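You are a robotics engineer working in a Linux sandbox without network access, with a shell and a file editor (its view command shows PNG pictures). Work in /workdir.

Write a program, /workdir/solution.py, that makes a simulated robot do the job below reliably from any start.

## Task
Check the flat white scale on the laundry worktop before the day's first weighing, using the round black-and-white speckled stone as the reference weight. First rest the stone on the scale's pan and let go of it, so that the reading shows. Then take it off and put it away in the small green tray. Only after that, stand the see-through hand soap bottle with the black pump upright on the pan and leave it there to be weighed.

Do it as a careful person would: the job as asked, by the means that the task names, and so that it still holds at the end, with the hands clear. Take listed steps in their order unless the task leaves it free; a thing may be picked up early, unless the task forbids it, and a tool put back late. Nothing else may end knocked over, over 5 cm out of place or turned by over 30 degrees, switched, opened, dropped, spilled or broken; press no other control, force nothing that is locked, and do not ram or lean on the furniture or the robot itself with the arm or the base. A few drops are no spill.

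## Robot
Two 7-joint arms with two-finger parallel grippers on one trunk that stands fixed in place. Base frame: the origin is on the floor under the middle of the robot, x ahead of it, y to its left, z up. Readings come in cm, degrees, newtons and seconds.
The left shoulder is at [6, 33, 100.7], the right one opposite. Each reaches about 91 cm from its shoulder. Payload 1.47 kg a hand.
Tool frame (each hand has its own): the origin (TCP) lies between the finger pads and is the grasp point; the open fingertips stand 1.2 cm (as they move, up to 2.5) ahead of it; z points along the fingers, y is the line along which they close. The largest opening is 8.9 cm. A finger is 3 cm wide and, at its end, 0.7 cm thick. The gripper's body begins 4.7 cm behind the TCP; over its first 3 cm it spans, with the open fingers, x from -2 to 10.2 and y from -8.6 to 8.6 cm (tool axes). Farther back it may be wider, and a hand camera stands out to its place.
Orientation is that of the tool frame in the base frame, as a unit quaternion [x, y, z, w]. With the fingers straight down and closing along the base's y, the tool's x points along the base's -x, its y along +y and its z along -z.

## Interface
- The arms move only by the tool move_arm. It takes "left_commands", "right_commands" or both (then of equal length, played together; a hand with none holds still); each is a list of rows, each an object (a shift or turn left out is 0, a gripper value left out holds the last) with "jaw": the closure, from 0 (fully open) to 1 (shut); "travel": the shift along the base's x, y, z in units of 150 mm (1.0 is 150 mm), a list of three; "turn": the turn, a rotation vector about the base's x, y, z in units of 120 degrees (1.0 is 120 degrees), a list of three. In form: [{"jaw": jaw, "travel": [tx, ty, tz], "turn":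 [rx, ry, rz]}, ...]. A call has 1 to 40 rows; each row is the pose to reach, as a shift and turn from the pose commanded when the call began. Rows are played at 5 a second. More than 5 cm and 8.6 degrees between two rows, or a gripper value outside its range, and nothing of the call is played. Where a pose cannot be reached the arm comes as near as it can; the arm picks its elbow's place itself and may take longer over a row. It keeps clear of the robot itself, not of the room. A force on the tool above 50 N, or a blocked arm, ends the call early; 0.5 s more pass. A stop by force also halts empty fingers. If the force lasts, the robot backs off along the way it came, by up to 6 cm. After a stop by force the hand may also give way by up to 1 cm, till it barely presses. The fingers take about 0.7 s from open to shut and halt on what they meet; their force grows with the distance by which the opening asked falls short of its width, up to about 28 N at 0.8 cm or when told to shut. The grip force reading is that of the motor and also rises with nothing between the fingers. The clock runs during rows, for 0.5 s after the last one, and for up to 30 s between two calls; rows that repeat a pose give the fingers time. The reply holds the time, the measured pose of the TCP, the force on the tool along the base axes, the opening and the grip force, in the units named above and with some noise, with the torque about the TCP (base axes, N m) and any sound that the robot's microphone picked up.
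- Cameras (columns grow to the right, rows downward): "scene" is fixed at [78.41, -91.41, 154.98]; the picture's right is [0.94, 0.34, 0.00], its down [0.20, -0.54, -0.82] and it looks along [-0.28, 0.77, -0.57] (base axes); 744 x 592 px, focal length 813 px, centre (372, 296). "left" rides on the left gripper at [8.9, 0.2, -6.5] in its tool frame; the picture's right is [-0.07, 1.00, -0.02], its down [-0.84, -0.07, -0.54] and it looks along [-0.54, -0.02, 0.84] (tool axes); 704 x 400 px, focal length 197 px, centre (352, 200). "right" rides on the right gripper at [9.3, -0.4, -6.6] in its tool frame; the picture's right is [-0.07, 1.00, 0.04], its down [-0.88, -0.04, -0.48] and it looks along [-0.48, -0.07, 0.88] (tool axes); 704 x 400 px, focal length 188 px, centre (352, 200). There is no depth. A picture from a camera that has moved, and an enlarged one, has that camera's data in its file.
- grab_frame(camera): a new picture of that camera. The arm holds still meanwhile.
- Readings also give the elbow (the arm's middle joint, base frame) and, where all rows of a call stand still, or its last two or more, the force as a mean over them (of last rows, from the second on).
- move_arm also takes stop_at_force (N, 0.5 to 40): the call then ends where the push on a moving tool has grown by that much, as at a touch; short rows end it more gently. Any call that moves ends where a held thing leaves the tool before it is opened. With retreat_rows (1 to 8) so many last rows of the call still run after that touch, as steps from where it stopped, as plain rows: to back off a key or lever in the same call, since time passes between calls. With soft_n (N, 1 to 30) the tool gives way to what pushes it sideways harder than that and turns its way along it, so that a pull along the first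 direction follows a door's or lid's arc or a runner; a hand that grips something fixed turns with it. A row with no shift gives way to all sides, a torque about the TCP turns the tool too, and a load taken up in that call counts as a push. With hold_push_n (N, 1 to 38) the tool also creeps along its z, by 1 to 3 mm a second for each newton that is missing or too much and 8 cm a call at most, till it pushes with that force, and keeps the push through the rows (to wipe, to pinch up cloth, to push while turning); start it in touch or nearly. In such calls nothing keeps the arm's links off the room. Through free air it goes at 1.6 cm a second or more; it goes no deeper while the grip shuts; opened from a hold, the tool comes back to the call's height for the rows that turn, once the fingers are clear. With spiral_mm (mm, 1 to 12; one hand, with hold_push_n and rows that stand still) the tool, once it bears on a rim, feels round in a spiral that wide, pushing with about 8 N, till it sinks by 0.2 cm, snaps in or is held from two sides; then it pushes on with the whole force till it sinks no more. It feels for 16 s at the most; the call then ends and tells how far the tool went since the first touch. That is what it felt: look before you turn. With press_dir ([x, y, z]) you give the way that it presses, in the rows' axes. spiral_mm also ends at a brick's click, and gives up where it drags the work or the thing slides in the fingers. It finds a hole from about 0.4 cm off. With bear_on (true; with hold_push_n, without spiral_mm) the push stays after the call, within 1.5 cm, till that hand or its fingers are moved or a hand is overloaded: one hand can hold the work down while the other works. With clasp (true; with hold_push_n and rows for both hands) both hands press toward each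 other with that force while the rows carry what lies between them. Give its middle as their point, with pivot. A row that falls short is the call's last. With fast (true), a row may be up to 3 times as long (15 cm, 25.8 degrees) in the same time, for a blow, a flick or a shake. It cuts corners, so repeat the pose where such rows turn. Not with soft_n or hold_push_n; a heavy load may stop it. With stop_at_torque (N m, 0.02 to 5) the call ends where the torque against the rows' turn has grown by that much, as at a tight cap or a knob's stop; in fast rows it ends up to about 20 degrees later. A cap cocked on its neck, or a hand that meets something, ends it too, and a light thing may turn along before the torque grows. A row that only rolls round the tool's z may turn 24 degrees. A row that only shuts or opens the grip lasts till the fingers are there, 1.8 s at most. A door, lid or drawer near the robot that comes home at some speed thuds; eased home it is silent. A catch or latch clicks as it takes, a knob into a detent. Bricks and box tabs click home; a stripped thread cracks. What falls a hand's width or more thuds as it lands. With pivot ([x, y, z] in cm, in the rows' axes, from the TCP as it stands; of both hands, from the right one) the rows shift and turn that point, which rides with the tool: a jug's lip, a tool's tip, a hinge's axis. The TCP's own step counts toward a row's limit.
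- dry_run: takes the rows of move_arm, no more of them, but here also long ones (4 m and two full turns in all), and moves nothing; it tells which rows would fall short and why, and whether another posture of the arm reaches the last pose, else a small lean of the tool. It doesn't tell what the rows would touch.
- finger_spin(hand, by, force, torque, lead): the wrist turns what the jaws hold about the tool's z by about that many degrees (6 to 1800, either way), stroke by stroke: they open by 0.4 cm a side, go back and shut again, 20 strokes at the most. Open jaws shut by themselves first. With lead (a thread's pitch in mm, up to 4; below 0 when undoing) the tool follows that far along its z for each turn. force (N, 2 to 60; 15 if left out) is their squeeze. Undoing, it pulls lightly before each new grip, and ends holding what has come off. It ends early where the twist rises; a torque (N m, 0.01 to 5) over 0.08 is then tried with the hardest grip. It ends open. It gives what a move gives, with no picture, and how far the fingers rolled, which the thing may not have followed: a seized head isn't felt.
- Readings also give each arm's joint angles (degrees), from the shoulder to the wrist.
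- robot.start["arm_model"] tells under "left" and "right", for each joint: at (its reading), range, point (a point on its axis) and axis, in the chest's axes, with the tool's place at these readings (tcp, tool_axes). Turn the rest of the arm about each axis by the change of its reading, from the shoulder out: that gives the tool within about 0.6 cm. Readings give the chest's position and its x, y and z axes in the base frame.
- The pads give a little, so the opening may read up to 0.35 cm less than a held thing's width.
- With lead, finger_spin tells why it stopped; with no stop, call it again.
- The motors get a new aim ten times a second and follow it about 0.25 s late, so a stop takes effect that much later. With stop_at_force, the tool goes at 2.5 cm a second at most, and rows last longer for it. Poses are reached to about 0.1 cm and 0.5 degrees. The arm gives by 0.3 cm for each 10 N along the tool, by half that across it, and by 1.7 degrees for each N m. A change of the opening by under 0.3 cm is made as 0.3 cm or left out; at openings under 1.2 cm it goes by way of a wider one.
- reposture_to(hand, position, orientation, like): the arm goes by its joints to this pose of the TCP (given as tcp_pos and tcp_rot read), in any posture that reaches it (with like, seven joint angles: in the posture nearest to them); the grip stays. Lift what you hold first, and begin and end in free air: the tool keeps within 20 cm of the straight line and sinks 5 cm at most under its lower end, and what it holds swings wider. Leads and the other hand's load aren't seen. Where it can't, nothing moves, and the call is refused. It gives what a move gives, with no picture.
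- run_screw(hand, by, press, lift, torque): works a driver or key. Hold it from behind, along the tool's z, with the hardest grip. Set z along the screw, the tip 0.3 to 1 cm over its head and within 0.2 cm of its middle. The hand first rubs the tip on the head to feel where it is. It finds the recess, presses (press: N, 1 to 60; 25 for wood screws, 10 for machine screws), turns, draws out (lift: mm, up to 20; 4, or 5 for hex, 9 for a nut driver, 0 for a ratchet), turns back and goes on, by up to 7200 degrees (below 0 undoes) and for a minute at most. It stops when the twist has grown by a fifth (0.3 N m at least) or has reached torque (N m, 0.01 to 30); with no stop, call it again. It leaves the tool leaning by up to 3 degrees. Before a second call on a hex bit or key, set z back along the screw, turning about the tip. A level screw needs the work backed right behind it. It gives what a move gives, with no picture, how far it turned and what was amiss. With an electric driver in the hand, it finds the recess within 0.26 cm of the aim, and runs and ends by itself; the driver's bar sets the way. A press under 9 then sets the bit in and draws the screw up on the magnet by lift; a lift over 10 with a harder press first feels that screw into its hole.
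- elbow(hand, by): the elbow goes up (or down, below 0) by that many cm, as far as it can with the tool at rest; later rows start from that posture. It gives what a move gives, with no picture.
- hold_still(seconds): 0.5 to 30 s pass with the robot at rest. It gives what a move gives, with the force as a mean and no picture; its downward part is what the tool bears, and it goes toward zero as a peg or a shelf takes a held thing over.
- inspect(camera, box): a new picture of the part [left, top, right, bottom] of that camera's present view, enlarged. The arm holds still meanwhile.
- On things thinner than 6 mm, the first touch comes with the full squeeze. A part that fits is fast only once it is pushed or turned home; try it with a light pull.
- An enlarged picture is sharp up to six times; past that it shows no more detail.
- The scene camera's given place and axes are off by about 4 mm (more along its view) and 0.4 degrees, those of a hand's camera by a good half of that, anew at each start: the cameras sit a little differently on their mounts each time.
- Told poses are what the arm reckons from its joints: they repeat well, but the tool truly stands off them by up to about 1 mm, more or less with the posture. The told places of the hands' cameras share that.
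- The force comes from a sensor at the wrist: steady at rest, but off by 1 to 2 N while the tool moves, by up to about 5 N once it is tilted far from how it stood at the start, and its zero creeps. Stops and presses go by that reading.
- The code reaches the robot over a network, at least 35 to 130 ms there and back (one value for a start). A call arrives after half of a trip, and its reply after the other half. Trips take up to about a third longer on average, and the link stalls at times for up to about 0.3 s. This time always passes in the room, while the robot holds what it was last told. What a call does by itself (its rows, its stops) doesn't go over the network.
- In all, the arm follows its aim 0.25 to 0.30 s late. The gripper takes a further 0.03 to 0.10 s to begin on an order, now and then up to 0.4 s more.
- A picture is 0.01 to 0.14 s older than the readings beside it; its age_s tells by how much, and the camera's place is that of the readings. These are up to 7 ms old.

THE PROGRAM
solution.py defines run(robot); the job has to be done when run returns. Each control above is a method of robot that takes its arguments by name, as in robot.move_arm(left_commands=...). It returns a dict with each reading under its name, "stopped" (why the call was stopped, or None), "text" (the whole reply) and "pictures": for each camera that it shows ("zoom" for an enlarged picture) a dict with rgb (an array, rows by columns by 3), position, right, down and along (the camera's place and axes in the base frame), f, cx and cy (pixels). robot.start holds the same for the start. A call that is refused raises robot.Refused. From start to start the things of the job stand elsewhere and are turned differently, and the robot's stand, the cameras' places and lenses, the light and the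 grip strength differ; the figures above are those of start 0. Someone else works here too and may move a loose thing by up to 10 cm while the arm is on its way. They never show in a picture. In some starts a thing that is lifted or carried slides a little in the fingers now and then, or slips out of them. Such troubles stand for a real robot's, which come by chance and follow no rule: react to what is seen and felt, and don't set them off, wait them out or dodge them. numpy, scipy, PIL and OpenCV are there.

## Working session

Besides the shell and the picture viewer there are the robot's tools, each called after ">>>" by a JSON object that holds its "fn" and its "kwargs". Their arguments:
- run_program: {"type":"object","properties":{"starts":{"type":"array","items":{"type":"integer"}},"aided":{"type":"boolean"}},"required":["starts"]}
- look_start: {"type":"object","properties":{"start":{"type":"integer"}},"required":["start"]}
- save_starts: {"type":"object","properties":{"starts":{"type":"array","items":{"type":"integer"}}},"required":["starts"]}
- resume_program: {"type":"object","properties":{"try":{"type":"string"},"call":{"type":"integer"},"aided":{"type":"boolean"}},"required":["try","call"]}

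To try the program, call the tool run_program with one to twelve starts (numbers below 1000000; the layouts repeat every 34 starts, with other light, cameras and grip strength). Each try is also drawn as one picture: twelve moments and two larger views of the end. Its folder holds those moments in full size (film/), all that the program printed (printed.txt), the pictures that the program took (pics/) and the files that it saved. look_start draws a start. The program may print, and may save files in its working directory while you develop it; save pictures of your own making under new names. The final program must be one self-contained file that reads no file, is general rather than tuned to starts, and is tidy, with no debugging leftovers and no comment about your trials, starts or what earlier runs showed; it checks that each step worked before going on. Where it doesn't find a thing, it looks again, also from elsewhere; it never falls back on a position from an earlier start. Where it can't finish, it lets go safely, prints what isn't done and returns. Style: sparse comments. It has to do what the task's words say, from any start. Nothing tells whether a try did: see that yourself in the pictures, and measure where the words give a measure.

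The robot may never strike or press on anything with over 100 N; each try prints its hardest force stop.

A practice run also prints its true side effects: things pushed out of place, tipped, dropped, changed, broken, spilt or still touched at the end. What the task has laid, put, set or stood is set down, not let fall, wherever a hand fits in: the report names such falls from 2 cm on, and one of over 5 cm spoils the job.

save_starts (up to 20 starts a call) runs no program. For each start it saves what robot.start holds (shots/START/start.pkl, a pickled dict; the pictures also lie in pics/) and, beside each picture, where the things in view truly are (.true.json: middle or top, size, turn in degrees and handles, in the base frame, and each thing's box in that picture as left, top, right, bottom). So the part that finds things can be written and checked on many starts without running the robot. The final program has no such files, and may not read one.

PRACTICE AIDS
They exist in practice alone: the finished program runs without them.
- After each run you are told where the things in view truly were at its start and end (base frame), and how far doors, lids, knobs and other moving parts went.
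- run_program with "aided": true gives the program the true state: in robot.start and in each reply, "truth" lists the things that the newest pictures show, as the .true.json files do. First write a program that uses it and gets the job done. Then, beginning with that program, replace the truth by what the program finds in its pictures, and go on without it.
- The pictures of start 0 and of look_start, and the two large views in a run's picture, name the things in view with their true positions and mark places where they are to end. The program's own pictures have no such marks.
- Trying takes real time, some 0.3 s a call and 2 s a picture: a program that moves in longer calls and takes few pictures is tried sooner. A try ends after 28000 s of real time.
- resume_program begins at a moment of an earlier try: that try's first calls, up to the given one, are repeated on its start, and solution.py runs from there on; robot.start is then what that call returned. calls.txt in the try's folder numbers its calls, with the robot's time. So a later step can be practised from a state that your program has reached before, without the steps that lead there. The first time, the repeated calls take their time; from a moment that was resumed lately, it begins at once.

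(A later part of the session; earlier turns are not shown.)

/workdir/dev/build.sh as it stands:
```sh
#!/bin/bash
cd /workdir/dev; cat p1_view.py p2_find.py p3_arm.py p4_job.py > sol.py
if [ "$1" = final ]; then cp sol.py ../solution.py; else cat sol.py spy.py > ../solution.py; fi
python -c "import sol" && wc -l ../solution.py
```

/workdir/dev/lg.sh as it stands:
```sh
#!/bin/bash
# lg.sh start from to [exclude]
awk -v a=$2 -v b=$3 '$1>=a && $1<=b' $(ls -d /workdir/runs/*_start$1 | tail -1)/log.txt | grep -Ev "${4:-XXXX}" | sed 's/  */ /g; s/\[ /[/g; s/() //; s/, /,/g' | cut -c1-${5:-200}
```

```bash
cd /workdir/dev && cat p3_arm.py
```

```text
# ---------------------------------------------------------------- the room and the arms
# A tool pose is (x, y, z, azimuth, tilt): the fingers point down and lean by the tilt toward the
# azimuth, which is also the camera's side. Moving bodies are sets of balls (x, y, z, radius).

class Setback(Exception):
    pass


CAMERA, CARRY_HEIGHT = np.array([9.1, 0.0, -6.5]), 1.8
HAND_LENGTH, WRIST_OFFSET, UPPER_ARM, FOREARM = 24.7, 7.6, 29.8, 35.1


def balls(centres, radius):
    return np.concatenate([centres, np.broadcast_to(radius, centres.shape[:-1])[..., None]], -1)


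def tool_axes(poses):
    ahead, cos, sin = heading(poses[..., 3]), np.cos(poses[..., 4:]), np.sin(poses[..., 4:])
    return np.stack([ahead * cos + UP * sin, np.cross(ahead, UP), ahead * sin - UP * cos], -2)


def shifted(poses, ahead=0.0, left=0.0, up=0.0):
    return np.concatenate([placed(poses, [[ahead, left, up]])[..., 0, :], poses[..., 3:]], -1)


def finger_tip(width):
    return np.sqrt(5.5 ** 2 - (width / 2 - 0.9) ** 2) - 3.0


def hand_balls(width):
    pad, tip = width / 2, finger_tip(width)
    half = np.vstack([lattice([-1.1, 0, 1.1], pad + 0.35, tip - 0.4, 0.4),
                      lattice([-0.8, 0.8], pad + 0.6, [tip - 1.4, tip - 2.9], 0.75),
                      [(0, pad + 0.9, tip - 4.5, 1.6), (0, pad / 2 + 4.3, -5.2, 1.8), (0, 7, -7.2, 1.7),
                       (0, 3, -7.8, 2.6), (0, 2.5, -12.5, 3.8)]])
    middle = [(0, 0, -7.8, 2.6), (-3, 0, -11, 2.6), (9.8, 0, -8.2, 2.7), (6.5, 0, -11, 1.8),
              (0, 0, -18, 4.8), (0, 0, -25.5, 5.2)]
    return np.vstack([half, half * [1, -1, 1, 1], middle])


def wrist_strain(forearm, fingers):
    """A straight wrist, or one bent upward, makes the forearm spin and the elbow swing."""
    side = unit(np.cross(forearm, UP))
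    down = dot(fingers, np.cross(forearm, side)) - 0.22
    return ramp(np.hypot(dot(fingers, side), down.clip(0)), 0.4, 0) ** 2 * (2.5 - 10 * down.clip(-1, 0))


def solid(pose, low, high, rounding=0.0):
    """A box between two corners in a pose's own axes, with its upright edges rounded."""
    low, high = np.array(low, float), np.array(high, float)
    return np.r_[placed(pose, [(low + high) / 2])[0], pose[3]], (high - low) / 2 - rounding * (1 - UP), rounding


def column(pose, radius, bottom, top):
    return solid(pose, (-radius, -radius, bottom), (radius, radius, top), radius)


def gap(body, pose, half, rounding):
    def distance(a, b):
        return np.sqrt(np.maximum(a, 0) ** 2 + np.maximum(b, 0) ** 2) + np.minimum(np.maximum(a, b), 0)

    x, y, z = np.moveaxis(np.abs(relative(pose, body)) - half, -1, 0)
    return (distance(distance(x, y) - rounding, z) - body[..., 3]).min(-1)


class Room:
    def __init__(self, worktop):
        self.worktop, self.things, self.dispensers, self.clutter = worktop, {}, [], []

    def lying(self, name):
        return name == "bottle" and bool(self.things[name][4])

    def solids(self, without=None):
        parts = [solid(self.worktop, (-1, -300, -90), (WORKTOP_DEPTH, 300, 0)),
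                 solid(self.worktop, (WORKTOP_DEPTH - 5, -300, 0), (100, 300, 200)),
                 solid(self.worktop, (10, -300, 52), (100, 300, 200))]  # wall cabinets with a door ajar
        for spout in self.dispensers:
            parts += [solid(spout, (-1.5, -1.5, 13), (8, 1.5, 21), 1.5), solid(spout, (-0.5, -4.5, 20.5), (2.5, 2, 23)),
                      solid(spout, (4.5, -8.8, 0), (30, 8.8, 40))]
        return parts + self.clutter + [part for name in self.things if name != without for part in self.shape(name)]

    def shape(self, name):
        pose = self.things[name]
        if name == "scale":
            (a, b), top = SCALE_HALF, SCALE_HEIGHT
            return [solid(pose, (-a, -b, -5), (a, b, top), 2.0)]
        if name == "tray":
            (a, b), top = TRAY_HALF, TRAY_HEIGHT
            return [solid(pose + [0, 0, 0, flip], low, (a, b, top))
                    for flip in (0, np.pi) for low in ((a - 0.6, -b, -5), (-a, b - 0.6, -5))]
        if name == "stone":
            return [column(pose, STONE_RADIUS + 0.3, -5, 2 * STONE_WAIST)]
        if self.lying(name):
            return [solid(pose, (0, -4, -5), (BOTTLE_HEIGHT, 4, 7))]
        return [column(pose, BOTTLE_RADIUS + 0.6, -5, 19), column(pose, NOZZLE_LENGTH + 0.3, 18.5, BOTTLE_HEIGHT + 0.5)]

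    def grounded(self, points):
        """The points dropped onto the scale, the tray's floor or the worktop."""
        points = np.array(points, float)
        points[..., 2] = self.worktop[2]
        for name, half, height in (("scale", SCALE_HALF, SCALE_HEIGHT), ("tray", TRAY_HALF, TRAY_FLOOR)):
            if name in self.things:
                points[..., 2] += height * (np.abs(relative(self.things[name], points)[..., :2]) < half).all(-1)
        return points

    def seat(self, target):
        return self.grounded(placed(self.things[target], [[PAN_OFFSET * (target == "scale"), 0, 0]])[0])

    def spots(self, centre, radius, step):
        spots = placed(self.worktop, lattice(np.arange(0, WORKTOP_DEPTH - 6, step), np.arange(-150, 150, step), 0))
        return spots[norm(spots[:, :2] - centre[:2]) < radius]


class Arm:
    def __init__(self, robot, side):
        self.robot, self.side, self.load, self.camera_error = robot, side, NO_BALLS, np.zeros(3)
        start = robot.start
        self.shoulder = np.add(start["chest position"], start["arm_model"][side]["point"][0])
        self.read(start, bearing(start[f"{side}_tcp_pos"] - self.shoulder) + self.roll(start))

    def roll(self, reply):
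        """The last joint's angle; the two arms count it in opposite senses."""
        return np.sign(self.shoulder[1]) * reply[f"{self.side}_joint angles"][6] * DEG

    def read(self, reply, azimuth):
        self.axes = Rotation.from_quat(reply[f"{self.side}_tcp_rot"]).as_matrix().T
        azimuth += wrap(bearing(self.axes[1]) + np.pi / 2 - azimuth)
        self.pose = np.r_[reply[f"{self.side}_tcp_pos"], azimuth, np.arctan2(self.axes[0, 2], -self.axes[2, 2])]
        self.width, self.force = reply[f"{self.side}_grip_width"], np.array(reply[f"{self.side}_contact_force"])
        offset = WRIST_OFFSET * heading(np.pi + self.roll(reply)) - HAND_LENGTH * UP
        self.joints = np.array(reply[f"{self.side}_elbow"]), self.pose[:3] + offset @ self.axes

    def untwisted(self, poses):
        """The same poses with the azimuths that need the least roll."""
        radial = bearing(poses[:, :3] - self.shoulder)
        return np.c_[poses[:, :3], radial + wrap(poses[:, 3] - radial), poses[:, 4]]

    def likely_joints(self, poses):
        """Where the elbow and the wrist will be."""
        fingers = tool_axes(poses)[..., 2, :]
        span = poses[..., :3] - HAND_LENGTH * fingers - self.shoulder
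        span = span + WRIST_OFFSET * unit(np.cross(fingers, np.cross(fingers, span)))
        length, line = norm(span)[..., None], unit(span)
        along = np.clip((length + (UPPER_ARM ** 2 - FOREARM ** 2) / length) / 2, -29, 29)
        upper = along * line + np.sqrt(UPPER_ARM ** 2 - along ** 2) * unit(UP - line * line[..., 2:])
        return self.shoulder + upper, self.shoulder + span

    def body(self, poses, joints, width, load):
        (elbow, wrist), axes, hand = joints, tool_axes(poses), np.vstack([hand_balls(width), load])
        links = [0.4 * self.shoulder + 0.6 * elbow] + [elbow + (wrist - elbow) * k for k in (0, 0.25, 0.5, 0.75)]
        hinge = unit(np.cross(wrist - poses[..., :3], axes[..., 2, :]))
        bulges = [0.12 * elbow + 0.88 * wrist + side * hinge for side in (-7, 7)]
        centres = np.stack([link + 2 * UP for link in links] + bulges + [wrist], -2)
        return np.concatenate([balls(centres, [8, 9, 8, 7, 6.5, 5, 5, 6.5]),
                               balls(poses[..., None, :3] + hand[:, :3] @ axes, hand[:, 3])], -2)

    def silhouette(self):
        """Balls that cover the arm and its load in a picture."""
        body = self.body(self.pose, self.joints, self.width, self.load[self.load[:, 3] > 1])
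        return body + np.outer(body[:, 3] > 5, [0, 0, 0, 2.5])

    def risk(self, poses, solids, width=OPEN, load=NO_BALLS):
        """A cost of nearness to things and to the arm's limits, and by how much either is overstepped."""
        joints = self.likely_joints(poses)
        body = self.body(poses, joints, width, load)
        gaps = np.stack([gap(body, *part) for part in solids], -1)
        tool, wrist = poses[..., :3] - self.shoulder, joints[1] - self.shoulder
        twist = np.abs(poses[..., 3] - bearing(tool))
        room = np.minimum(norm(wrist[..., :2]) + 5, np.minimum(norm(wrist), norm(tool[..., :2]))) - 23
        excess = np.max([-gaps.min(-1), norm(wrist) - REACH, -room, 10 * (twist - 170 * DEG)], 0).clip(0)
        strain = 3 * ramp(norm(wrist), REACH - 6, REACH) ** 2 + 4 * ramp(room, 10, 0) ** 2
        strain += 0.3 * twist ** 2 * (1 + 2 * np.abs(poses[..., 4]))
        strain += wrist_strain(unit(joints[1] - joints[0]), tool_axes(poses)[..., 2, :])
        return 6 * (ramp(gaps, 4, 0) ** 3).sum(-1) + strain + 25 * excess, excess

    def route(self, goal, solids, grounded):
        """A way to the goal by two via poses that keeps a load low over the ground if it can."""
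        def price(vias):
            nodes = np.insert(vias, [0, 2], [self.pose, goal], 1)
            legs = np.diff(nodes, axis=1)
            poses = nodes[:, :3, None] + legs[:, :, None] * np.linspace(0, 1, 10)[:, None]
            cost, excess = self.risk(poses, solids, self.width, self.load)
            if len(self.load):
                centres = poses[..., None, :3] + self.load[:, :3] @ tool_axes(poses)
                drop = ((centres - grounded(centres))[..., 2] - self.load[:, 3]).min(-1)
                cost += 4 * np.tanh((drop - CARRY_HEIGHT).clip(0) / 2)
            lengths = norm(legs * [1, 1, 1, 12, 12])
            total = ((lengths + lengths ** 2 / 50) * (1 + cost.mean(-1))).sum(-1) + cost.max((1, 2))
            return total + 100 * excess.max((1, 2)), excess.reshape(len(vias), -1)

        straight = self.pose + (goal - self.pose) * lattice([0, 0.33], [0.67, 1])[..., None]
        outward = unit((self.pose[:3] + goal[:3] - 2 * self.shoulder) * (1 - UP))
        vias = np.vstack([straight + np.r_[out * outward + up * UP, 0, 0]
                          for out in (0, -8, 8) for up in (0, 2.5, 7, 14, 24)])
        random = np.random.default_rng(0)
        for size in (5, 4, 3, 2, 1, 0.5):
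            best = vias[np.argsort(price(vias)[0])[:3]]
            vias = np.vstack([best, *(best + size * random.normal(size=(12, 3, 2, 5)) * [1, 1, 0.6, 0.04, 0.02])])
        total, excess = price(vias)
        excess = excess[total.argmin()]
        if excess.max() > max(excess[0], excess[-1]) + 0.5:
            raise Setback("no clear way for the arm")
        return [*vias[total.argmin()], goal]

    def commands(self, poses):
        rows, last = [], np.array([0, 0, 0, 1.0])
        for pose in poses:
            quat = Rotation.from_matrix(tool_axes(pose).T @ self.axes).as_quat()
            last = quat if quat @ last >= 0 else -quat
            turn = 2 * np.arctan2(norm(last[:3]), last[3]) * unit(last[:3])
            rows.append({"travel": ((pose - self.pose)[:3] / 15).tolist(), "turn": (turn / (120 * DEG)).tolist()})
        return {f"{self.side}_commands": rows}

    def divided(self, path, step, turn):
        poses = [self.pose]
        for node in path:
            leg = node - poses[-1]
            count = int(max(norm(leg[:3]) / step, norm(leg[3:]) / turn)) + 1
            poses += list(np.linspace(poses[-1], node, count + 1)[1:])
        return poses[1:]

    def reaches(self, path):
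        return "short" not in self.robot.dry_run(**self.commands(self.divided(path, 20, 35 * DEG)))["text"]

    def follow(self, path, step=2.5, touch=None):
        """With `touch` (N) it stops at that force, and tells whether it did."""
        poses = self.divided(path, step, 6 * DEG)
        guard = {"stop_at_force": touch} if touch else {}
        for first in range(0, len(poses), 40):
            part = poses[first:first + 40]
            reply = self.robot.move_arm(**self.commands(part), **guard)
            self.read(reply, part[len(part) // 2][3])
            if reply["stopped"] and touch:
                return True
            if reply["stopped"] or norm((self.pose - part[-1]) * [1, 1, 1, 12, 12]) > 1.0:
                raise Setback(reply["stopped"] or "the arm fell short")
        return False

    def grip(self, width):
        if abs(width - self.width) < 0.1:
            return
        jaws = np.clip(1 - np.linspace(self.width, width, 5)[1:] / OPEN, 0, 1).tolist()
        rows = [{"jaw": jaw} for jaw in jaws + jaws[-1:]]
        self.read(self.robot.move_arm(**{f"{self.side}_commands": rows}), self.pose[3])

    def settle(self):
        self.read(self.robot.hold_still(seconds=0.5), self.pose[3])
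```

```bash
cd /workdir/dev && cat p4_job.py
```

```text
# ---------------------------------------------------------------- the job

STEPS = [("stone", "scale"), ("stone", "tray"), ("bottle", "scale")]
ATTEMPTS = 10
BOTTLE_GRIP, BOTTLE_WIDTH = 12.4, 6.1
LEEWAY = {"scale": (3.5, 3.5), "tray": (3.5, 1.8)}
FINDERS = {  # with the least score that counts as found
    "scale": (find_scale, 0.4),
    "tray": (find_tray, 0.45),
    "bottle": (find_bottle, 0.3),
    "stone": (find_stone, 0.5),
}
SHAPES = {
    "stone": balls(ring(STONE_RADIUS - STONE_WAIST, STONE_WAIST, 6), STONE_WAIST),
    "bottle": np.vstack([balls(ring(2.2, 1.0, 8), 1.0), lattice(0, 0, [4, 8, 12], 3.3), [(0, 0, 18.5, 2.0)],
                         balls(ring(NOZZLE_LENGTH - 1, 19.8, 10), 1.0)]),
    "fallen bottle": lattice(np.arange(-7, 12, 3.5), 0, BOTTLE_RADIUS, BOTTLE_RADIUS),
}

# `height` is the grip's above the thing's foot; `tilt` and `retreat` (ahead, left, up) hold where it is set down.
Hold = namedtuple("Hold", "height tilt opening retreat load")
Held = namedtuple("Held", "name hold width empty pose")
Grasps = namedtuple("Grasps", "poses widths costs approach hold")


def hold_of(name, height, tilt, opening=OPEN):
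    axes = tool_axes(np.array([0, 0, 0, 0, tilt]))
    load = balls((SHAPES[name][:, :3] - height * UP) @ axes.T, SHAPES[name][:, 3])
    return Hold(height, tilt, opening, np.array([-9, 0, 2.5] if name == "bottle" else [0, 0, 7]), load)


def stone_grasps(rim):
    """Grips across the stone's waist, with the fingertips just off the ground."""
    azimuths = np.arange(36) * 10 * DEG
    across = heading(azimuths + np.pi / 2)
    extent = (rim - rim.mean(0)) @ across.T
    widths, middles = np.ptp(extent, axis=0), rim.mean(0) + across * (extent.max(0) + extent.min(0))[:, None] / 2
    along = (rim - rim.mean(0)) @ heading(azimuths).T
    middles += heading(azimuths) * (along.max(0) + along.min(0))[:, None] / 2
    for tilt in np.array([0, 10, 20, 30, 40, 48, 56]) * DEG:
        height = 0.15 + finger_tip(widths.min()) * np.cos(tilt) + 1.5 * np.sin(tilt)
        poses = np.c_[middles + (height - STONE_WAIST) * UP, azimuths, np.full(36, tilt)]
        costs = 3 * tilt + 2 * tilt ** 2 + 5 * (widths - widths.min()) + 10 * (widths - widths.min()) ** 2
        yield Grasps(poses, widths, costs, 7 * UP, hold_of("stone", height, tilt))


def bottle_grasps(pose):
    """Grips that keep the hand and its camera clear of the pump, and from under the nozzle."""
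    if pose[4]:
        for tilt in np.array([60, 66, 74]) * DEG:
            poses = lattice(*placed(pose, [[BOTTLE_GRIP, 0, BOTTLE_RADIUS]])[0], pose[3], tilt - np.pi / 2)
            yield Grasps(poses, [BOTTLE_WIDTH], 0, 9 * UP, hold_of("bottle", BOTTLE_GRIP, tilt))
        return
    for tilt, opening in product(np.array([52, 57, 62, 67]) * DEG, (OPEN, 7.7)):
        poses = lattice(*pose[:3] + BOTTLE_GRIP * UP, np.arange(36) * 10 * DEG, tilt)
        costs = 50 * (tilt - 61 * DEG) ** 2 + 3 * ramp(np.cos(poses[:, 3] - pose[3]), 0.1, -0.9)
        approach = 10 * np.array([-np.sin(tilt), 0, np.cos(tilt)])
        hold = hold_of("bottle", BOTTLE_GRIP, tilt, opening)
        yield Grasps(poses, np.full(36, BOTTLE_WIDTH), costs + 2 * (OPEN - opening), approach, hold)


def fallen_grasps(pose):
    """Grips that move the bottle as it lies."""
    for along, tilt in product((6, 8), np.array([0, 20, 40, 52]) * DEG):
        poses = lattice(*placed(pose, [[along, 0, BOTTLE_RADIUS]])[0], pose[3], tilt)
        yield Grasps(poses, [BOTTLE_WIDTH], tilt, 7 * UP, hold_of("fallen bottle", BOTTLE_RADIUS, tilt))


class Job:
    def __init__(self, robot):
        self.robot, self.arms, self.arm = robot, [Arm(robot, "left"), Arm(robot, "right")], None
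        self.scene_error, self.held, self.way_out, self.surveyed = np.zeros(3), None, None, False
        self.failed, self.levels, self.sightings, self.allowance = [], [], [], 0.8
        views = {name: View(pic, self.robot_balls()) for name, pic in robot.start["pictures"].items()}
        self.room = Room(find_edge(views.values(), USUAL_LEVEL))
        for name in FINDERS:
            self.find(name, [views["scene"]], self.room.spots(np.zeros(3), 120, 2.0))

    def robot_balls(self):
        return np.vstack([arm.silhouette() for arm in self.arms])

    def scene_view(self):
        return View(self.robot.grab_frame(camera="scene")["pictures"]["scene"], self.robot_balls(), self.scene_error)

    def hand_view(self):
        self.arm.settle()
        pic = self.robot.grab_frame(camera=self.arm.side)["pictures"][self.arm.side]
        return View(pic, self.robot_balls(), self.arm.camera_error @ self.arm.axes)

    def close_up(self, point, radius):
        arm, start = self.arm, self.robot.start
        arm.settle()
        pic, turned = start["pictures"][arm.side], Rotation.from_quat(start[f"{arm.side}_tcp_rot"])
        # The camera rides on the hand, so its first picture tells where the point shows now.
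        point = turned.apply(arm.axes @ (point - arm.pose[:3])) + start[f"{arm.side}_tcp_pos"]
        size = np.array(pic["rgb"].shape[1::-1])
        half = size * min(pic["f"] * radius / norm(point - pic["position"]) / size[1], 0.49)
        centre = np.clip(Picture(pic).pixel(point), half + 1, size - half - 1)
        zoom = self.robot.inspect(camera=arm.side, box=np.r_[centre - half, centre + half].astype(int).tolist())
        return Picture(zoom["pictures"]["zoom"], self.robot_balls(), arm.camera_error @ arm.axes)

    def find(self, name, views, spots, doubt=0.0):
        """Note where the thing is; its last place takes less proof than a new one."""
        room, (finder, needed) = self.room, FINDERS[name]
        spots = room.grounded(spots) if name in SHAPES else spots
        score, pose = finder(views, spots)
        found = score >= needed + doubt
        if name in room.things:
            last, near = room.things[name], (score, pose)
            if norm((pose - last)[:2]) > 1.5:
                near = finder(views, spots[[norm(spots - last[:3]).argmin()]])
            stays = norm((near[1] - last)[:2]) <= 1.5
            if near[0] > max(score - 0.15, 0.65 * needed if stays else needed + doubt):
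                found, pose = True, near[1]
        if found:
            room.things[name] = pose
        return found

    def track(self, name, views, tolerance=0.0, doubt=0.0):
        """How far the thing is from where it was last seen; None if it doesn't show near there."""
        before = self.room.things[name]
        spots = self.room.spots(before, 14, 1.0)
        if not len(spots) or not self.find(name, views, spots, doubt):
            return None
        shift = norm((self.room.things[name] - before)[:2])
        if shift < tolerance:
            self.room.things[name] = before
        return shift * (shift >= tolerance)

    def refresh(self, view, but):
        """Follow the other things with the scene camera, and with the hand's where it is near them."""
        shifts, scene = {}, self.scene_view()
        for name in (name for name in FINDERS if name != but):
            sight = view.pos - self.room.things[name][:3]
            views = [scene, view] if norm(sight) ** 2 < 70 * sight[2] else [scene]
            shifts[name] = self.track(name, views, 2.5 if name in SHAPES else 1.3, 0.1)
        return shifts

    def travel(self, goal):
        path = self.arm.route(goal, self.room.solids(self.held and self.held.name), self.room.grounded)
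        if not self.arm.reaches(path):
            raise Setback("the way is out of the arm's reach")
        if not self.held:
            self.arm.follow(path)
        elif self.arm.follow(path, 1.0, touch=2.5):
            raise Setback(f"the {self.held.name} met something")

    def engage(self, arm):
        """Park the other arm, and turn this one's camera away from the robot."""
        idle, high = next(other for other in self.arms if other is not arm), self.room.worktop[2] + 30
        outward = np.sign(idle.shoulder[1]) * 30 * DEG
        parked = np.r_[idle.shoulder + 27 * heading(outward) + 21 * UP, outward, 0]
        if self.arm:
            self.travel(parked)
        else:
            parked[3] += idle.pose[3] - bearing(idle.pose[:3] - idle.shoulder)
            with suppress(Setback):
                idle.follow([shifted(idle.pose, up=max(high - idle.pose[2], 0)), parked])
        self.arm, self.surveyed = arm, False
        raised = shifted(arm.pose, up=max(high - 1 - arm.pose[2], 0))
        with suppress(Setback):
            arm.follow([raised, np.r_[raised[:3], bearing(raised[:3] - arm.shoulder), 0]])

    def nearest_arm(self, places):
        return min(self.arms, key=lambda arm: np.median([norm(place[:3] - arm.shoulder) for place in places]))

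    def look_at(self, point, distance, tilt, azimuth=None):
        """Bring the point into the part of the hand's picture that the fingers leave free."""
        radial = bearing(point - self.arm.shoulder)
        azimuth = self.arm.pose[3] if azimuth is None else radial + wrap(azimuth - radial)
        turn, lean, aim, stretch = lattice(np.arange(-8, 9) * 15 * DEG, np.arange(-1, 3) * 10 * DEG,
                                           np.arange(-1, 2) * 10 * DEG, [0.9, 1, 1.15]).T
        poses = np.c_[np.zeros((len(turn), 3)), radial + turn, tilt + lean]
        sight = tool_axes(poses - np.outer(aim + 20 * DEG, [0, 0, 0, 0, 1]))[:, 2]
        poses[:, :3] = point - distance * stretch[:, None] * sight - CAMERA @ tool_axes(poses)
        cost, excess = self.arm.risk(poses, self.room.solids())
        cost += 1.5 * (poses[:, 3] - azimuth) ** 2 + 20 * ((lean - aim) ** 2 + aim ** 2) + 40 * (stretch - 1) ** 2
        for _ in range(8):
            best = cost.argmin()
            if excess[best] == 0 and self.arm.reaches([poses[best]]):
                return self.travel(poses[best])
            cost += 10 * ramp(norm(poses[:, 3:] - poses[best, 3:]), 0.4, 0)
        raise Setback("no place to look from")

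    def survey(self, margin=12):
        """Look along the worktop for its height, the things of the job and what stands in the way."""
        room = self.room
        laterals = [relative(room.worktop, place)[1] for place in room.things.values() or [self.arm.shoulder]]
        own = relative(room.worktop, self.arm.shoulder)[1]
        low, high = np.clip([min(laterals) - margin, max(laterals) + margin], own - 90, own + 90)
        points = placed(room.worktop, lattice(25, np.linspace(low, high, max(4, int((high - low) / 22) + 1)), 0))
        if norm(points[-1] - self.arm.pose[:3]) < norm(points[0] - self.arm.pose[:3]):
            points = points[::-1]
        shots = []
        for point in points:
            with suppress(Setback):
                self.look_at(point, 45, 48 * DEG, room.worktop[3])
                shots.append((self.hand_view(), self.arm.pose[:3], self.arm.axes))
        if len(shots) < 2:
            raise Setback("no view of the worktop")
        error = camera_error(shots, self.arm.width)
        self.arm.camera_error = self.arm.camera_error + error
        for view, _, axes in shots:
            view.pos += error @ axes
        views, scene = [shot[0] for shot in shots], self.scene_view()

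        lateral = (low + high) / 2
        self.levels.append(find_level(views, room.worktop, lateral))
        room.worktop = find_edge(views + [scene], np.median(self.levels))
        self.scene_error += scene_error(scene, views, room.worktop, lateral)
        spots = room.spots(points.mean(0), (high - low) / 2 + 30, 2.0)
        found = [name for name in FINDERS if self.find(name, views, spots)]
        self.map_obstacles(views, lateral)
        return found

    def map_obstacles(self, views, lateral):
        room = self.room
        spots = placed(room.worktop, lattice(np.arange(20, 48, 0.6), lateral + np.arange(-80, 80, 0.6), 0))
        self.sightings += find_dispensers(views, spots, room.worktop[3])
        room.dispensers = []
        for score, pose in sorted(self.sightings, key=lambda sighting: -sighting[0]):
            if score > 0.48 and all(norm((pose - other)[:2]) > 13 for other in room.dispensers):
                room.dispensers.append(pose)
        grid = placed(room.worktop, lattice(np.arange(3, 53, 0.5), lateral + np.arange(-60, 60, 0.5), 0))
        free = room.grounded(grid)[:, 2] == room.worktop[2]
        for part in (part for name in room.things for part in room.shape(name)):
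            free &= gap(balls(grid[:, None], 0), *part) > 1.5
        room.clutter = [solid(pose, (*-half, -5), (*half, top + 1 if top < 12 else 25), half.min() / 2)
                        for pose, half, top in find_clutter(views, grid.reshape(100, -1, 3), free.reshape(100, -1))]

    def search(self, names):
        for margin in (12, 25, 50):
            found = self.survey(margin)
            names = [name for name in names if name not in found]
            if not names:
                return
        raise Setback(f"the {names[0]} is not to be seen")

    def locate(self, name):
        """See the thing from close by, wherever it has got to."""
        for _ in range(4):
            pose = self.room.things[name]
            try:
                if name == "stone":
                    self.look_at(pose[:3], 21, 20 * DEG)
                elif self.room.lying(name):
                    self.look_at(placed(pose, [[10, 0, 0]])[0], 28, 25 * DEG)
                else:
                    self.look_at(pose[:3] + 10 * UP, 29, 58 * DEG)
            except Setback:
                if self.nearest_arm([pose]) is not self.arm:
                    self.engage(self.nearest_arm([pose]))
                raise
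            view = self.hand_view()
            self.refresh(view, name)
            shift = self.track(name, [view])
            if shift is None and not self.track(name, [self.scene_view()], 3.0):
                self.search([name])
            elif shift is not None and shift < 3:
                return
        raise Setback(f"the {name} doesn't show clearly")

    def measure_stone(self):
        pose, middle, pictures = self.room.things["stone"], self.arm.pose, []
        for left in (-2.5, 2.5):
            self.arm.follow([shifted(middle, left=left)])
            pictures.append(self.close_up(pose[:3], 8.5))
        sharpness, rim = stone_outline(*pictures, pose)
        if sharpness < 0.35:
            raise Setback("the stone's outline is unclear")
        self.room.things["stone"] = np.r_[(rim.max(0) + rim.min(0))[:2] / 2, pose[2:]]
        return rim

    def rate(self, arm, poses, way, opening, solids):
        """The cost of working at these poses and of the straight way in and out."""
        steps = np.stack([shifted(poses, *way * share) for share in (0, 0.3, 0.65, 1)])
        cost, excess = arm.risk(steps, solids, opening)
        cost = (cost[0] + cost.mean(0)) / 2 + 1000 * (excess.max(0) > self.allowance)
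        for pose in self.failed:
            cost += 20 * ramp(norm((poses - pose) * [1, 1, 1, 12, 12]), 6, 1)
        return cost

    def placements(self, arm, hold, seat, solids):
        """A seat with a fourth entry also sets the azimuth."""
        azimuths = seat[3] if len(seat) > 3 else bearing(seat - arm.shoulder) + np.arange(-12, 13) * 10 * DEG
        poses = lattice(*seat[:3] + hold.height * UP, azimuths, hold.tilt)
        return poses, self.rate(arm, poses, hold.retreat, hold.opening, solids)

    def choose_grasp(self, name, families, seat):
        solids = self.room.solids(name)
        for _ in range(8):
            options = []
            for arm, grasps in product(self.arms, families):
                poses = arm.untwisted(grasps.poses)
                ends, end_costs = self.placements(arm, grasps.hold, seat, solids)
                costs = grasps.costs + self.rate(arm, poses, grasps.approach, grasps.hold.opening, solids)
                costs = costs[:, None] + end_costs + 0.5 * np.abs(poses[:, 3:4] - ends[:, 3]) + 15 * (arm != self.arm)
                i, k = np.unravel_index(costs.argmin(), costs.shape)
                options.append((-costs[i, k], arm, grasps, poses[i], grasps.widths[i], ends[k]))
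            merit, arm, grasps, pose, width, end = strongest(options)
            if merit < -1000:
                break
            if arm is not self.arm:
                self.engage(arm)
                raise Setback(f"the {name} is better reached by the {arm.side} arm")
            way = [shifted(pose, *grasps.approach), pose]
            if arm.reaches(way + [shifted(pose, up=4), shifted(end, up=3), end, shifted(end, *grasps.hold.retreat)]):
                return grasps, pose, width
            self.failed.append(end if arm.reaches(way) else pose)
        self.allowance, self.surveyed, self.failed = min(self.allowance + 0.6, 2.6), False, []
        raise Setback(f"no safe grasp of the {name}")

    def feel_ground(self, width):
        """Touch down with the open fingers, then rise by as much as they lengthen in closing."""
        arm = self.arm
        arm.follow([shifted(arm.pose, up=-1.8)], 0.1, 2.5)
        arm.follow([shifted(arm.pose, up=0.15 + (finger_tip(width) - finger_tip(OPEN)) * np.cos(arm.pose[4]))])

    def pick(self, name, families, seat):
        room, arm, place = self.room, self.arm, self.room.things[name]
        grasps, pose, width = self.choose_grasp(name, list(families), seat)
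        self.travel(shifted(pose, *grasps.approach))
        arm.grip(grasps.hold.opening)
        self.way_out = grasps.approach, grasps.hold.opening
        for share in (0.6, 0):
            shift = self.track(name, [self.hand_view()], 1.8 * (name == "stone"))
            if shift is None or shift >= 1.8:
                raise Setback(f"the {name} is no longer where it was")
            aim = shifted(pose, *grasps.approach * share) + np.r_[(room.things[name] - place)[:2], 0, 0, 0]
            if arm.follow([aim], 0.5, 4) and norm((arm.pose - aim)[:3]) > 0.5:
                self.failed.append(pose)
                raise Setback(f"the hand met something on its way to the {name}")
        if name == "stone":
            self.feel_ground(width + 0.3)
        empty = arm.force[2]
        arm.grip(0)
        if abs(arm.width - width) > 1.1:
            raise Setback(f"the fingers missed the {name}")
        arm.load, self.held = grasps.hold.load, Held(name, grasps.hold, arm.width, empty, arm.pose)
        arm.follow([shifted(arm.pose, up=1.5)], 0.3, 7 + np.clip(arm.force[2] - empty, 0, 30))
        if empty - arm.force[2] < 1.5 or arm.width < self.held.width - 0.4:
            raise Setback(f"the {name} isn't held firmly")

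    def carry(self, seat):
        """Bring what is held to just above the seat, and give the pose at which it will touch."""
        name, hold = self.held[:2]
        for _ in range(6):
            poses, costs = self.placements(self.arm, hold, seat, self.room.solids(name))
            pose = poses[np.argmin(costs + 0.5 * np.abs(poses[:, 3] - self.arm.pose[3]))]
            try:
                self.travel(shifted(pose, up=self.room.worktop[2] + SCALE_HEIGHT + CARRY_HEIGHT - seat[2]))
                return pose
            except Setback:
                if not self.holding():
                    raise Setback(f"the {name} slipped from the fingers") from None
                self.failed.append(pose)
        raise Setback(f"no way to carry the {name}")

    def holding(self):
        """Whether the fingers still bear the thing; tilting the hand shifts the force reading."""
        arm, held = self.arm, self.held
        arm.settle()
        return (held and arm.width > held.width - 1.5
                and arm.force[2] < held.empty - 1 + 2 * abs(arm.pose[4] - held.pose[4]))

    def set_down(self, pose):
        arm = self.arm
        for force in (3.5, 5):
            arm.follow([shifted(pose, up=-1.5)], 0.25, force)
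            if arm.pose[2] < pose[2] + 0.5 or not self.holding():
                break
        self.let_go()

    def let_go(self):
        arm, held = self.arm, self.held
        way, opening = self.way_out or (None, OPEN)
        if held:
            self.room.things[held.name] = np.r_[self.room.grounded(arm.pose[:3]), 0 * self.room.things[held.name][3:]]
            opening = min(held.width + 1.1, OPEN) if held.name == "stone" else opening
            if norm(arm.pose - held.pose) < 2:
                way = way - (arm.pose - held.pose)[2] * UP
            elif abs(arm.pose[4] - held.hold.tilt) < 0.5:
                way = held.hold.retreat
        arm.grip(opening)
        arm.load, self.held, self.way_out = NO_BALLS, None, None
        if way is not None:
            arm.follow([shifted(arm.pose, *way)], 1.2)
            arm.grip(OPEN)

    def put(self, name, target):
        self.refresh(self.hand_view(), name)
        for _ in range(3):
            pose = self.carry(self.room.seat(target))
            if not self.holding():
                raise Setback(f"the {name} slipped from the fingers")
            if not self.refresh(self.hand_view(), name)[target]:
                break
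        self.set_down(pose)

    def handier_place(self):
        """Where to lay the fallen bottle so that it can be stood up; None if it will do as it lies."""
        room, arm, now = self.room, self.arm, shifted(self.room.things["bottle"][:4], 7)
        spots = room.spots(now, 35, 3.0)
        spots = spots[relative(room.worktop, spots)[:, 0] > 8]
        places = np.vstack([now] + [np.c_[spots, np.full(len(spots), yaw)] for yaw in np.arange(18) * 20 * DEG])
        places, costs = arm.untwisted(np.c_[places, np.zeros(len(places))]), 0.1 * norm((places - now)[:, :2])
        for ahead, up, tilt in ((0, 4, 20 * DEG), (BOTTLE_GRIP - 7, 4, -24 * DEG), (BOTTLE_GRIP - 7, 12, -24 * DEG)):
            load = NO_BALLS if ahead else hold_of("fallen bottle", BOTTLE_RADIUS, tilt).load
            costs += arm.risk(shifted(places, ahead, 0, up) + [0, 0, 0, 0, tilt], room.solids("bottle"), OPEN, load)[0]
        return places[costs.argmin(), :4] if costs[0] > costs.min() + 12 else None

    def free_hand(self):
        """Put back what is still held, and back away."""
        arm, held, grounded = self.arm, self.held, self.room.grounded
        with suppress(Setback, self.robot.Refused):
            if self.holding() and (self.room.lying(held.name) or norm(arm.pose - held.pose) > 2):
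                self.carry(grounded(held.pose[:3]))
        with suppress(Setback, self.robot.Refused):
            if self.holding():
                self.set_down(np.r_[grounded(arm.pose[:3]) + held.hold.height * UP, arm.pose[3:]])
            else:
                self.let_go()

    def rests_on(self, name, target, slack=0.0):
        offset = relative(np.r_[self.room.seat(target), self.room.things[target][3]], self.room.things[name])
        return (np.abs(offset[:2]) - slack < LEEWAY[target]).all() and not self.room.lying(name)

    def await_reading(self):
        scale = self.room.things["scale"]
        display = placed(scale, [DISPLAY])[0]
        for turn in (0, 0.6, -0.6):
            with suppress(Setback):
                self.look_at(display, 32, 40 * DEG, scale[3] + turn)
            self.robot.hold_still(seconds=2)
            if shows_weight(self.close_up(display, 5), scale):
                return
        print("The scale's display could not be read.")

    def transfer(self, name, target):
        self.surveyed &= name != "bottle"
        for _ in range(ATTEMPTS):
            try:
                if not self.surveyed:
                    self.search(list(FINDERS) if name == "stone" else [name, target])
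                    self.surveyed = True
                self.locate(name)
                if self.rests_on(name, target):
                    return self.await_reading() if target == "scale" else None
                pose = self.room.things[name]
                if self.room.lying(name) and (place := self.handier_place()) is not None:
                    self.pick(name, fallen_grasps(pose), place)
                    self.set_down(self.carry(place))
                    continue
                grasps = stone_grasps(self.measure_stone()) if name == "stone" else bottle_grasps(pose)
                self.pick(name, grasps, self.room.seat(target))
                self.put(name, target)
            except (Setback, self.robot.Refused) as setback:
                print(f"Trying again: {setback}.")
                self.free_hand()
        raise Setback("too many setbacks")


def run(robot):
    job, steps = Job(robot), list(STEPS)
    try:
        job.engage(job.nearest_arm([*job.room.things.values()] or [job.room.worktop]))
        for _ in range(len(STEPS) + 2):
            job.transfer(*steps[0])
            steps = steps[1:] or [step for step in STEPS[1:] if not job.rests_on(*step, slack=2.0)]
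            if not steps:
                return print("Done.")
    except (Setback, robot.Refused) as setback:
        print(f"Giving up: {setback}.")
    print("Not done:", ", ".join(f"{name} to the {target}" for name, target in steps))
```

```bash
cd /workdir/dev && ./build.sh final && grep -n -i -E "spy|truth|inject|open\(|pickle|imwrite|save" ../solution.py; tail -15 ../solution.py
```

```text
1168 ../solution.py
        raise Setback("too many setbacks")


def run(robot):
    job, steps = Job(robot), list(STEPS)
    try:
        job.engage(job.nearest_arm([*job.room.things.values()] or [job.room.worktop]))
        for _ in range(len(STEPS) + 2):
            job.transfer(*steps[0])
            steps = steps[1:] or [step for step in STEPS[1:] if not job.rests_on(*step, slack=2.0)]
            if not steps:
                return print("Done.")
    except (Setback, robot.Refused) as setback:
        print(f"Giving up: {setback}.")
    print("Not done:", ", ".join(f"{name} to the {target}" for name, target in steps))
```

>>> {"fn": "run_program", "kwargs": {"starts": [2044]}}

```text
start 2044: the program ran to its end; ended at 243 s after 186 calls; force stops 0; side effects: none; picture: runs/037_start2044/film.png
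truly, at the start (base frame, cm): massage stone middle [48.6, -33.7, 93.1], turned 178.0 degrees; bench scale pan top [41.3, -53.8, 92.7], turned -139.0 degrees; trinket tray middle [62.6, -38.1, 91.7], turned -44.0 degrees; hand soap bottle middle [37.7, -74.2, 100.0], turned 132.0 degrees; hand soap pump middle [38.2, -73.3, 110.9], slid to -0.0 (shut 0.0, open 1.1); bench scale tare button middle [30.3, -49.6, 92.8], slid to -0.0 (shut 0.0, open 0.2); bench scale middle [40.1, -52.5, 91.8], turned -139.0 degrees; refill beaker middle [25.8, -68.9, 94.6], turned 17.0 degrees; shampoo canister tap middle [35.8, -88.7, 112.3], turned to 0.0 degrees (shut 0.0, open 90.0)
truly, at the end (base frame, cm): massage stone middle [62.4, -38.4, 93.5], turned -127.0 degrees; bench scale pan top [41.3, -53.8, 92.7], turned -139.0 degrees; trinket tray middle [62.6, -38.1, 91.7], turned -44.0 degrees; hand soap bottle middle [41.2, -53.7, 101.8], turned -179.0 degrees; hand soap pump middle [40.9, -52.8, 112.7], slid to -0.0 (shut 0.0, open 1.1); bench scale tare button middle [30.3, -49.6, 92.8], slid to -0.0 (shut 0.0, open 0.2); bench scale middle [40.1, -52.5, 91.8], turned -139.0 degrees; refill beaker middle [25.8, -68.9, 94.6], turned 17.0 degrees
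truly, parts that move: hand soap pump slides from 0 (shut) to 11 (open) mm: -0 at the start, -0 to -0 on the way, -0 at the end; bench scale tare button slides from 0 (shut) to 2 (open) mm: -0 at the start, -0 to -0 on the way, -0 at the end; shampoo canister tap turns from 0 (shut) to 90 (open) degrees: 0 at the start, 0 to 0 on the way, 0 at the end; shower gel canister tap turns from 0 (shut) to 90 (open) degrees: 0 at the start, 0 to 0 on the way, 0 at the end; laundry unit third top drawer slides from 0 (shut) to 390 (open) mm: 0 at the start, 0 to 0 on the way, 0 at the end; laundry unit third third drawer slides from 0 (shut) to 390 (open) mm: 40.7 at the start, 40.7 to 40.7 on the way, 40.7 at the end
Done.
```

View /workdir/runs/037_start2044/film.png

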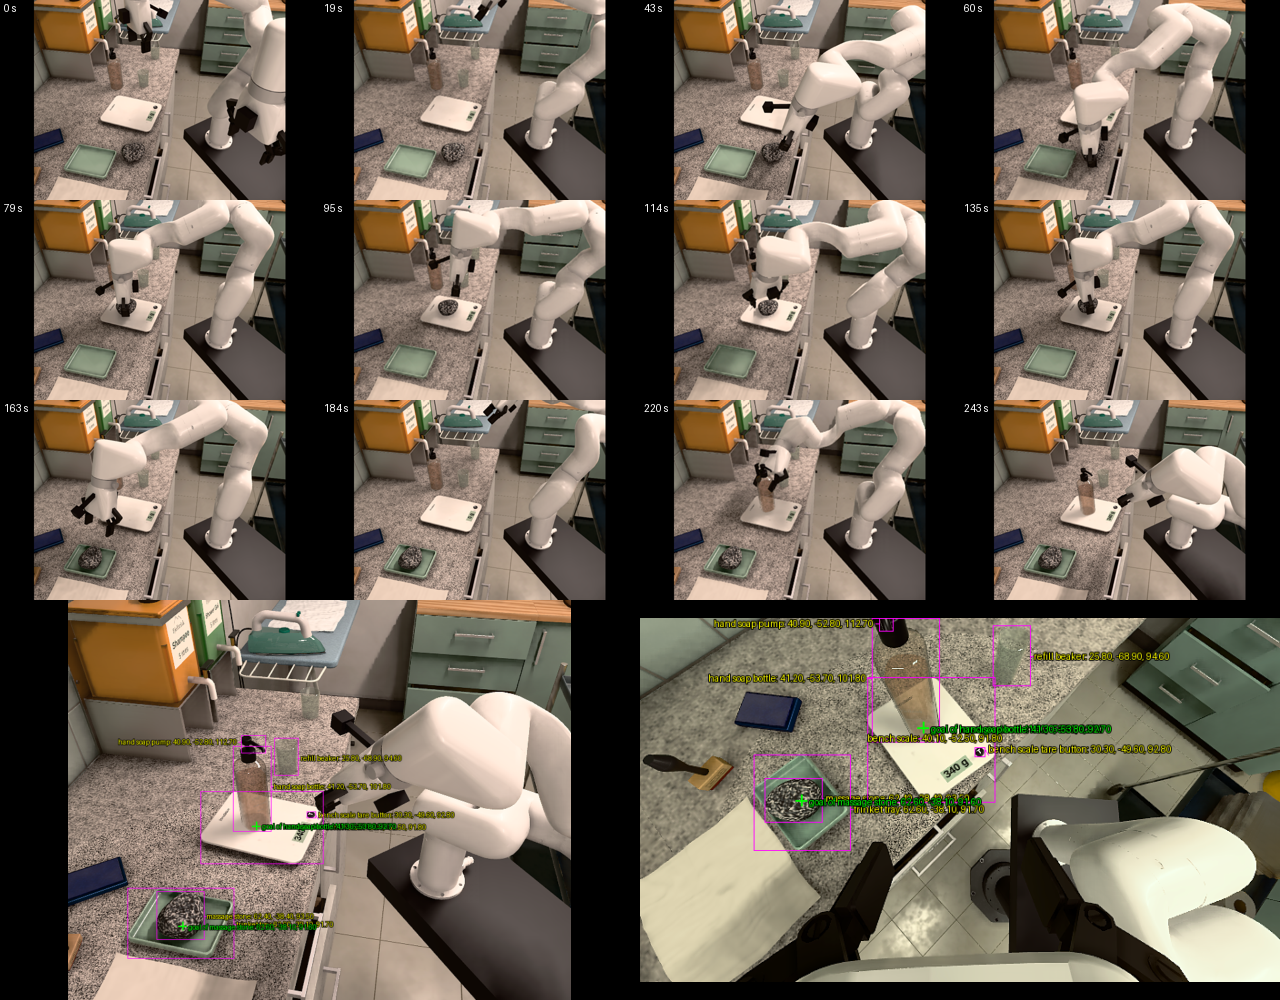

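```bash
cd /workdir/dev && ls ../runs | tail -12; ./lg.sh 1024 50 85 'zzzz' 220
```

```text
033_start31
034_start4
035_start1026
036_start1024
036_start1025
036_start1027
036_start1030
036_start1041
036_start1042
036_start1044
036_start1046
037_start2044
 51.0 move r 2 [45.9 -29.9 103.5] F [-0.2,0.6,0.9] w 8.88 q [2 -22 3 130 -2 62 22] 
 52.1 outline 0.65 w 6.75 7.70 [49.3 -33.6 93. ] [0.72,0.1,-0.15]
 52.1 GRASP [49.3 -33.6 92.8 -80. 0. ] w 6.87 h 2.06 o 8.9 rate [3.9]
 52.1 route [45.9 -29.9 103.5 -15.5 9.8] -> [49.3 -33.6 99.8 -80. 0. ]
 56.4 move r 12 [49.4 -33.6 99.9] F [0.3,-0.3,0.4] w 8.88 q [-7 -7 6 120 0 67 78] 
 57.5 find stone [12] 0.88 [48.9 -33.4 90.8 0. ] err [0.27,0.34,-0.15]
 59.7 move r 6 [49.4 -33.6 97. ] F [-0.1,-0.3,0.8] w 8.88 q [-7 -6 6 124 0 62 79] 
 60.8 find stone [13] 0.71 [48.4 -33.1 90.8 0. ] err [-0.17,0.62,-0.15]
 63.0 move r 9 [49.3 -33.5 95.1] F [-0.4,-0.2,0.4] w 8.88 q [-7 -6 6 126 0 59 78] stopped in row 7 (right hand): the force on the tool changed by as much as was asked; the commanded pose now l
 63.0 PRINT Trying again: the hand met something on its way to the stone.
 67.2 move r 6 [49.3 -33.6 102. ] F [-0.1,-0.4,0.0] w 8.88 q [-7 -8 5 117 1 71 78] 
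 67.2 route [49.3 -33.6 102. -79.9 -0.3] -> [46.2 -28.1 102.5 -60.8 20. ]
 69.6 move r 6 [46.2 -28. 102.5] F [0.0,-0.5,0.1] w 8.88 q [-1 -19 16 129 -15 65 81] 
 70.7 find scale [15,14] 0.91 [40.2 -52.7 90.8 312.5] err [0.06,-0.24,-0.15]
 70.7 find tray [15,14] 0.97 [63. -38.1 90.8 138.9] err [0.4,0.02,-0.15]
 70.7 find bottle [15] 0.93 [37.7 -74.8 90.8 56. 0. ] err [0.02,-0.57,-0.15]
 70.7 find stone [14] 0.99 [49. -33.6 90.8 0. ] err [0.4,0.09,-0.15]
 73.0 move r 2 [44.1 -29.2 102.5] F [-0.6,-0.2,0.4] w 8.88 q [-1 -24 15 133 -14 65 79] 
 75.4 move r 2 [48.4 -26.8 102.6] F [-0.5,-0.3,0.3] w 8.88 q [-1 -14 17 124 -16 65 83] 
 76.5 outline 0.79 w 7.29 8.58 [48.8 -33.6 93. ] [0.17,0.06,-0.15]
 76.5 GRASP [48.8 -33.4 92.7 -20. 0. ] w 7.29 h 1.92 o 8.9 rate [2.1]
 76.5 route [48.3 -26.8 102.5 -61. 20.1] -> [48.8 -33.4 99.7 -20. 0. ]
 80.2 move r 9 [48.8 -33.5 99.6] F [-0.2,-0.1,0.1] w 8.88 q [0 -9 0 121 0 67 19] 
 81.3 find stone [18] 0.79 [48.2 -33.2 90.8 0. ] err [-0.42,0.46,-0.15]
 83.4 move r 6 [48.8 -33.4 96.8] F [-0.1,-0.3,0.3] w 8.88 q [0 -7 0 125 0 62 19] 
 84.5 find stone [19] 0.69 [49.5 -33.9 90.8 0. ] err [0.9,-0.22,-0.15]
```

```bash
cd /workdir/dev && ls ../runs/036_start1024/ ../runs/036_start1024/pics | head -80; cat spy.py | head -120
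```

```text
../runs/036_start1024/:
calls.txt
film
film.png
log.txt
pics
printed.txt
solution.py
spy.pkl

../runs/036_start1024/pics:
000_left.json
000_left.png
000_right.json
000_right.png
000_scene.json
000_scene.png
010_right.json
010_right.png
015_right.json
015_right.png
021_right.json
021_right.png
027_right.json
027_right.png
028_scene.json
028_scene.png
034_right.json
034_right.png
035_scene.json
035_scene.png
038_zoom.json
038_zoom.png
042_zoom.json
042_zoom.png
048_right.json
048_right.png
051_right.json
051_right.png
062_right.json
062_right.png
063_scene.json
063_scene.png
066_zoom.json
066_zoom.png
070_zoom.json
070_zoom.png
075_right.json
075_right.png
079_right.json
079_right.png
088_right.json
088_right.png
089_scene.json
089_scene.png
095_right.json
095_right.png
096_scene.json
096_scene.png
106_right.json
106_right.png
107_scene.json
107_scene.png
114_zoom.json
114_zoom.png
119_right.json
119_right.png
120_scene.json
120_scene.png
123_zoom.json
123_zoom.png
126_zoom.json
126_zoom.png
132_right.json
132_right.png
135_right.json
135_right.png
143_right.json
143_right.png
144_scene.json


# ======== dev only
import pickle as _pk, time as _tm, traceback as _tb
np.set_printoptions(precision=1,suppress=True,linewidth=200)
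_N=dict(scale='bench scale',tray='trinket tray',stone='massage stone',bottle='hand soap bottle')
_T={}; _L=[]; _ALL={}; _LOG=open('log.txt','w'); _S=dict(t=0); _J=[]
def _log(*a): print('%5.1f'%_S['t'],*a,file=_LOG,flush=True)
def _deg(p): return np.r_[p[:3],np.degrees(p[3:])]
def _note(r):
    for t in r.get('truth',[]):
        o=_T.get(t['name']); _T[t['name']]=t; _ALL[(t['name'],tuple(np.round(np.array(t.get('centre',t.get('top')))/3)))]=t
        if o and t['name'] in _N.values() and (norm(np.subtract(o['centre'],t['centre']))>.15 or abs(o['tilt']-t['tilt'])>1): _log('   TRUE',t['name'],t['centre'],t['yaw'],t['tilt'],t['foot_top_z'])
class _Spy:
    def __init__(s,r): s._r=r; s.start=r.start; s.Refused=r.Refused; _note(r.start)
    def __getattr__(s,n):
        def f(**k):
            r=getattr(s._r,n)(**k); _S['t']=r.get('time',_S['t']); _note(r)
            side='left' if 'left_commands' in k else 'right'
            if n=='move_arm': _log('move',side[0],len(k[side+'_commands']),np.array(r[side+'_tcp_pos']),'F',r[side+'_contact_force'],'w',r[side+'_grip_width'],'q',np.array(r[side+'_joint angles']).astype(int),(r['stopped'] or '')[:110])
            if n=='dry_run' and 'short' in r['text']: _log('dry',r['text'][:200])
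            return r
        return f
_pi=Picture.__init__
def _pinit(s,pic,robot_balls=NO_BALLS,error=0.0):
    _pi(s,pic,robot_balls,error)
    if len(robot_balls):
        s.id=len(_L); _L.append(dict(pic=pic,balls=robot_balls,pos=s.pos,T=dict(_T),by=[f.name for f in _tb.extract_stack()[-5:-1]]))
Picture.__init__=_pinit
_F=[]
def _wrapf(name,f):
    def g(views,spots,*a):
        v,p=f(views,spots,*a); t=_T.get(_N[name]); _F.append((name,[w.id for w in views],spots,a,v,p))
        _log('find',name,a,[w.id for w in views],'%.2f'%v,_deg(p),'err %s'%np.round(p[:3]-[*t['centre'][:2],t['foot_top_z'][0]],2).tolist() if t else ''); return v,p
    return g
for _k,(_f,*_n) in list(FINDERS.items()): FINDERS[_k]=(_wrapf(_k,_f),*_n)
_so=stone_outline
def stone_outline(a,b,p):
    v,rim=_so(a,b,p); t=_T.get(_N['stone']); w=np.ptp(rim@heading(np.arange(18)*10*DEG).T,axis=0); c=(rim.max(0)+rim.min(0))/2; _F.append(('rim',[a.id,b.id],p,(),v,rim))
    _log('outline %.2f w %.2f %.2f'%(v,w.min(),w.max()),c,np.round(c-t['centre'],2).tolist() if t else ''); return v,rim
_ji=Job.__init__
def _jinit(s,r): _J.append(s); _ji(s,r)
Job.__init__=_jinit
_rt=Arm.route
def _route(s,goal,*a):
    _log('route',_deg(s.pose),'->',_deg(goal)); return _rt(s,goal,*a)
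Arm.route=_route
_rd=Arm.read
def _read(s,r,az):
    _rd(s,r,az)
    if _J and getattr(_J[0],'arm',None) is s:
        b=s.body(s.pose,s.joints,s.width,NO_BALLS)[:8]; G=np.array([gap(b[:,None],*p) for p in _J[0].room.solids()]); k=np.unravel_index(G.argmin(),G.shape)
        if G.min()<1: _log('GAP %.1f'%G.min(),int(k[0]),int(k[1]),'elbow off %.0f'%norm(s.joints[0]-s.likely_joints(s.pose)[0]))
Arm.read=_read
_cg=Job.choose_grasp
def _choose(s,*a):
    g,p,w=_cg(s,*a); _log('GRASP',_deg(p),'w %.2f h %.2f o %.1f'%(w,g.hold.height,g.hold.opening),'rate',s.rate(s.arm,p[None],g.approach,g.hold.opening,s.room.solids(a[0]))); return g,p,w
Job.choose_grasp=_choose
_print=print
def print(*a,**k):
    _print(*a,**k)
    if not k: _log('PRINT',*a)
_run=run
def run(robot):
    try: _run(_Spy(robot))
    finally:
        room=vars(_J[0].room) if _J and hasattr(_J[0],'room') else None
        _pk.dump(dict(L=_L,F=_F,truth=list(_ALL.values()),room=room),open('spy.pkl','wb')); _log('cpu',_tm.process_time())
```

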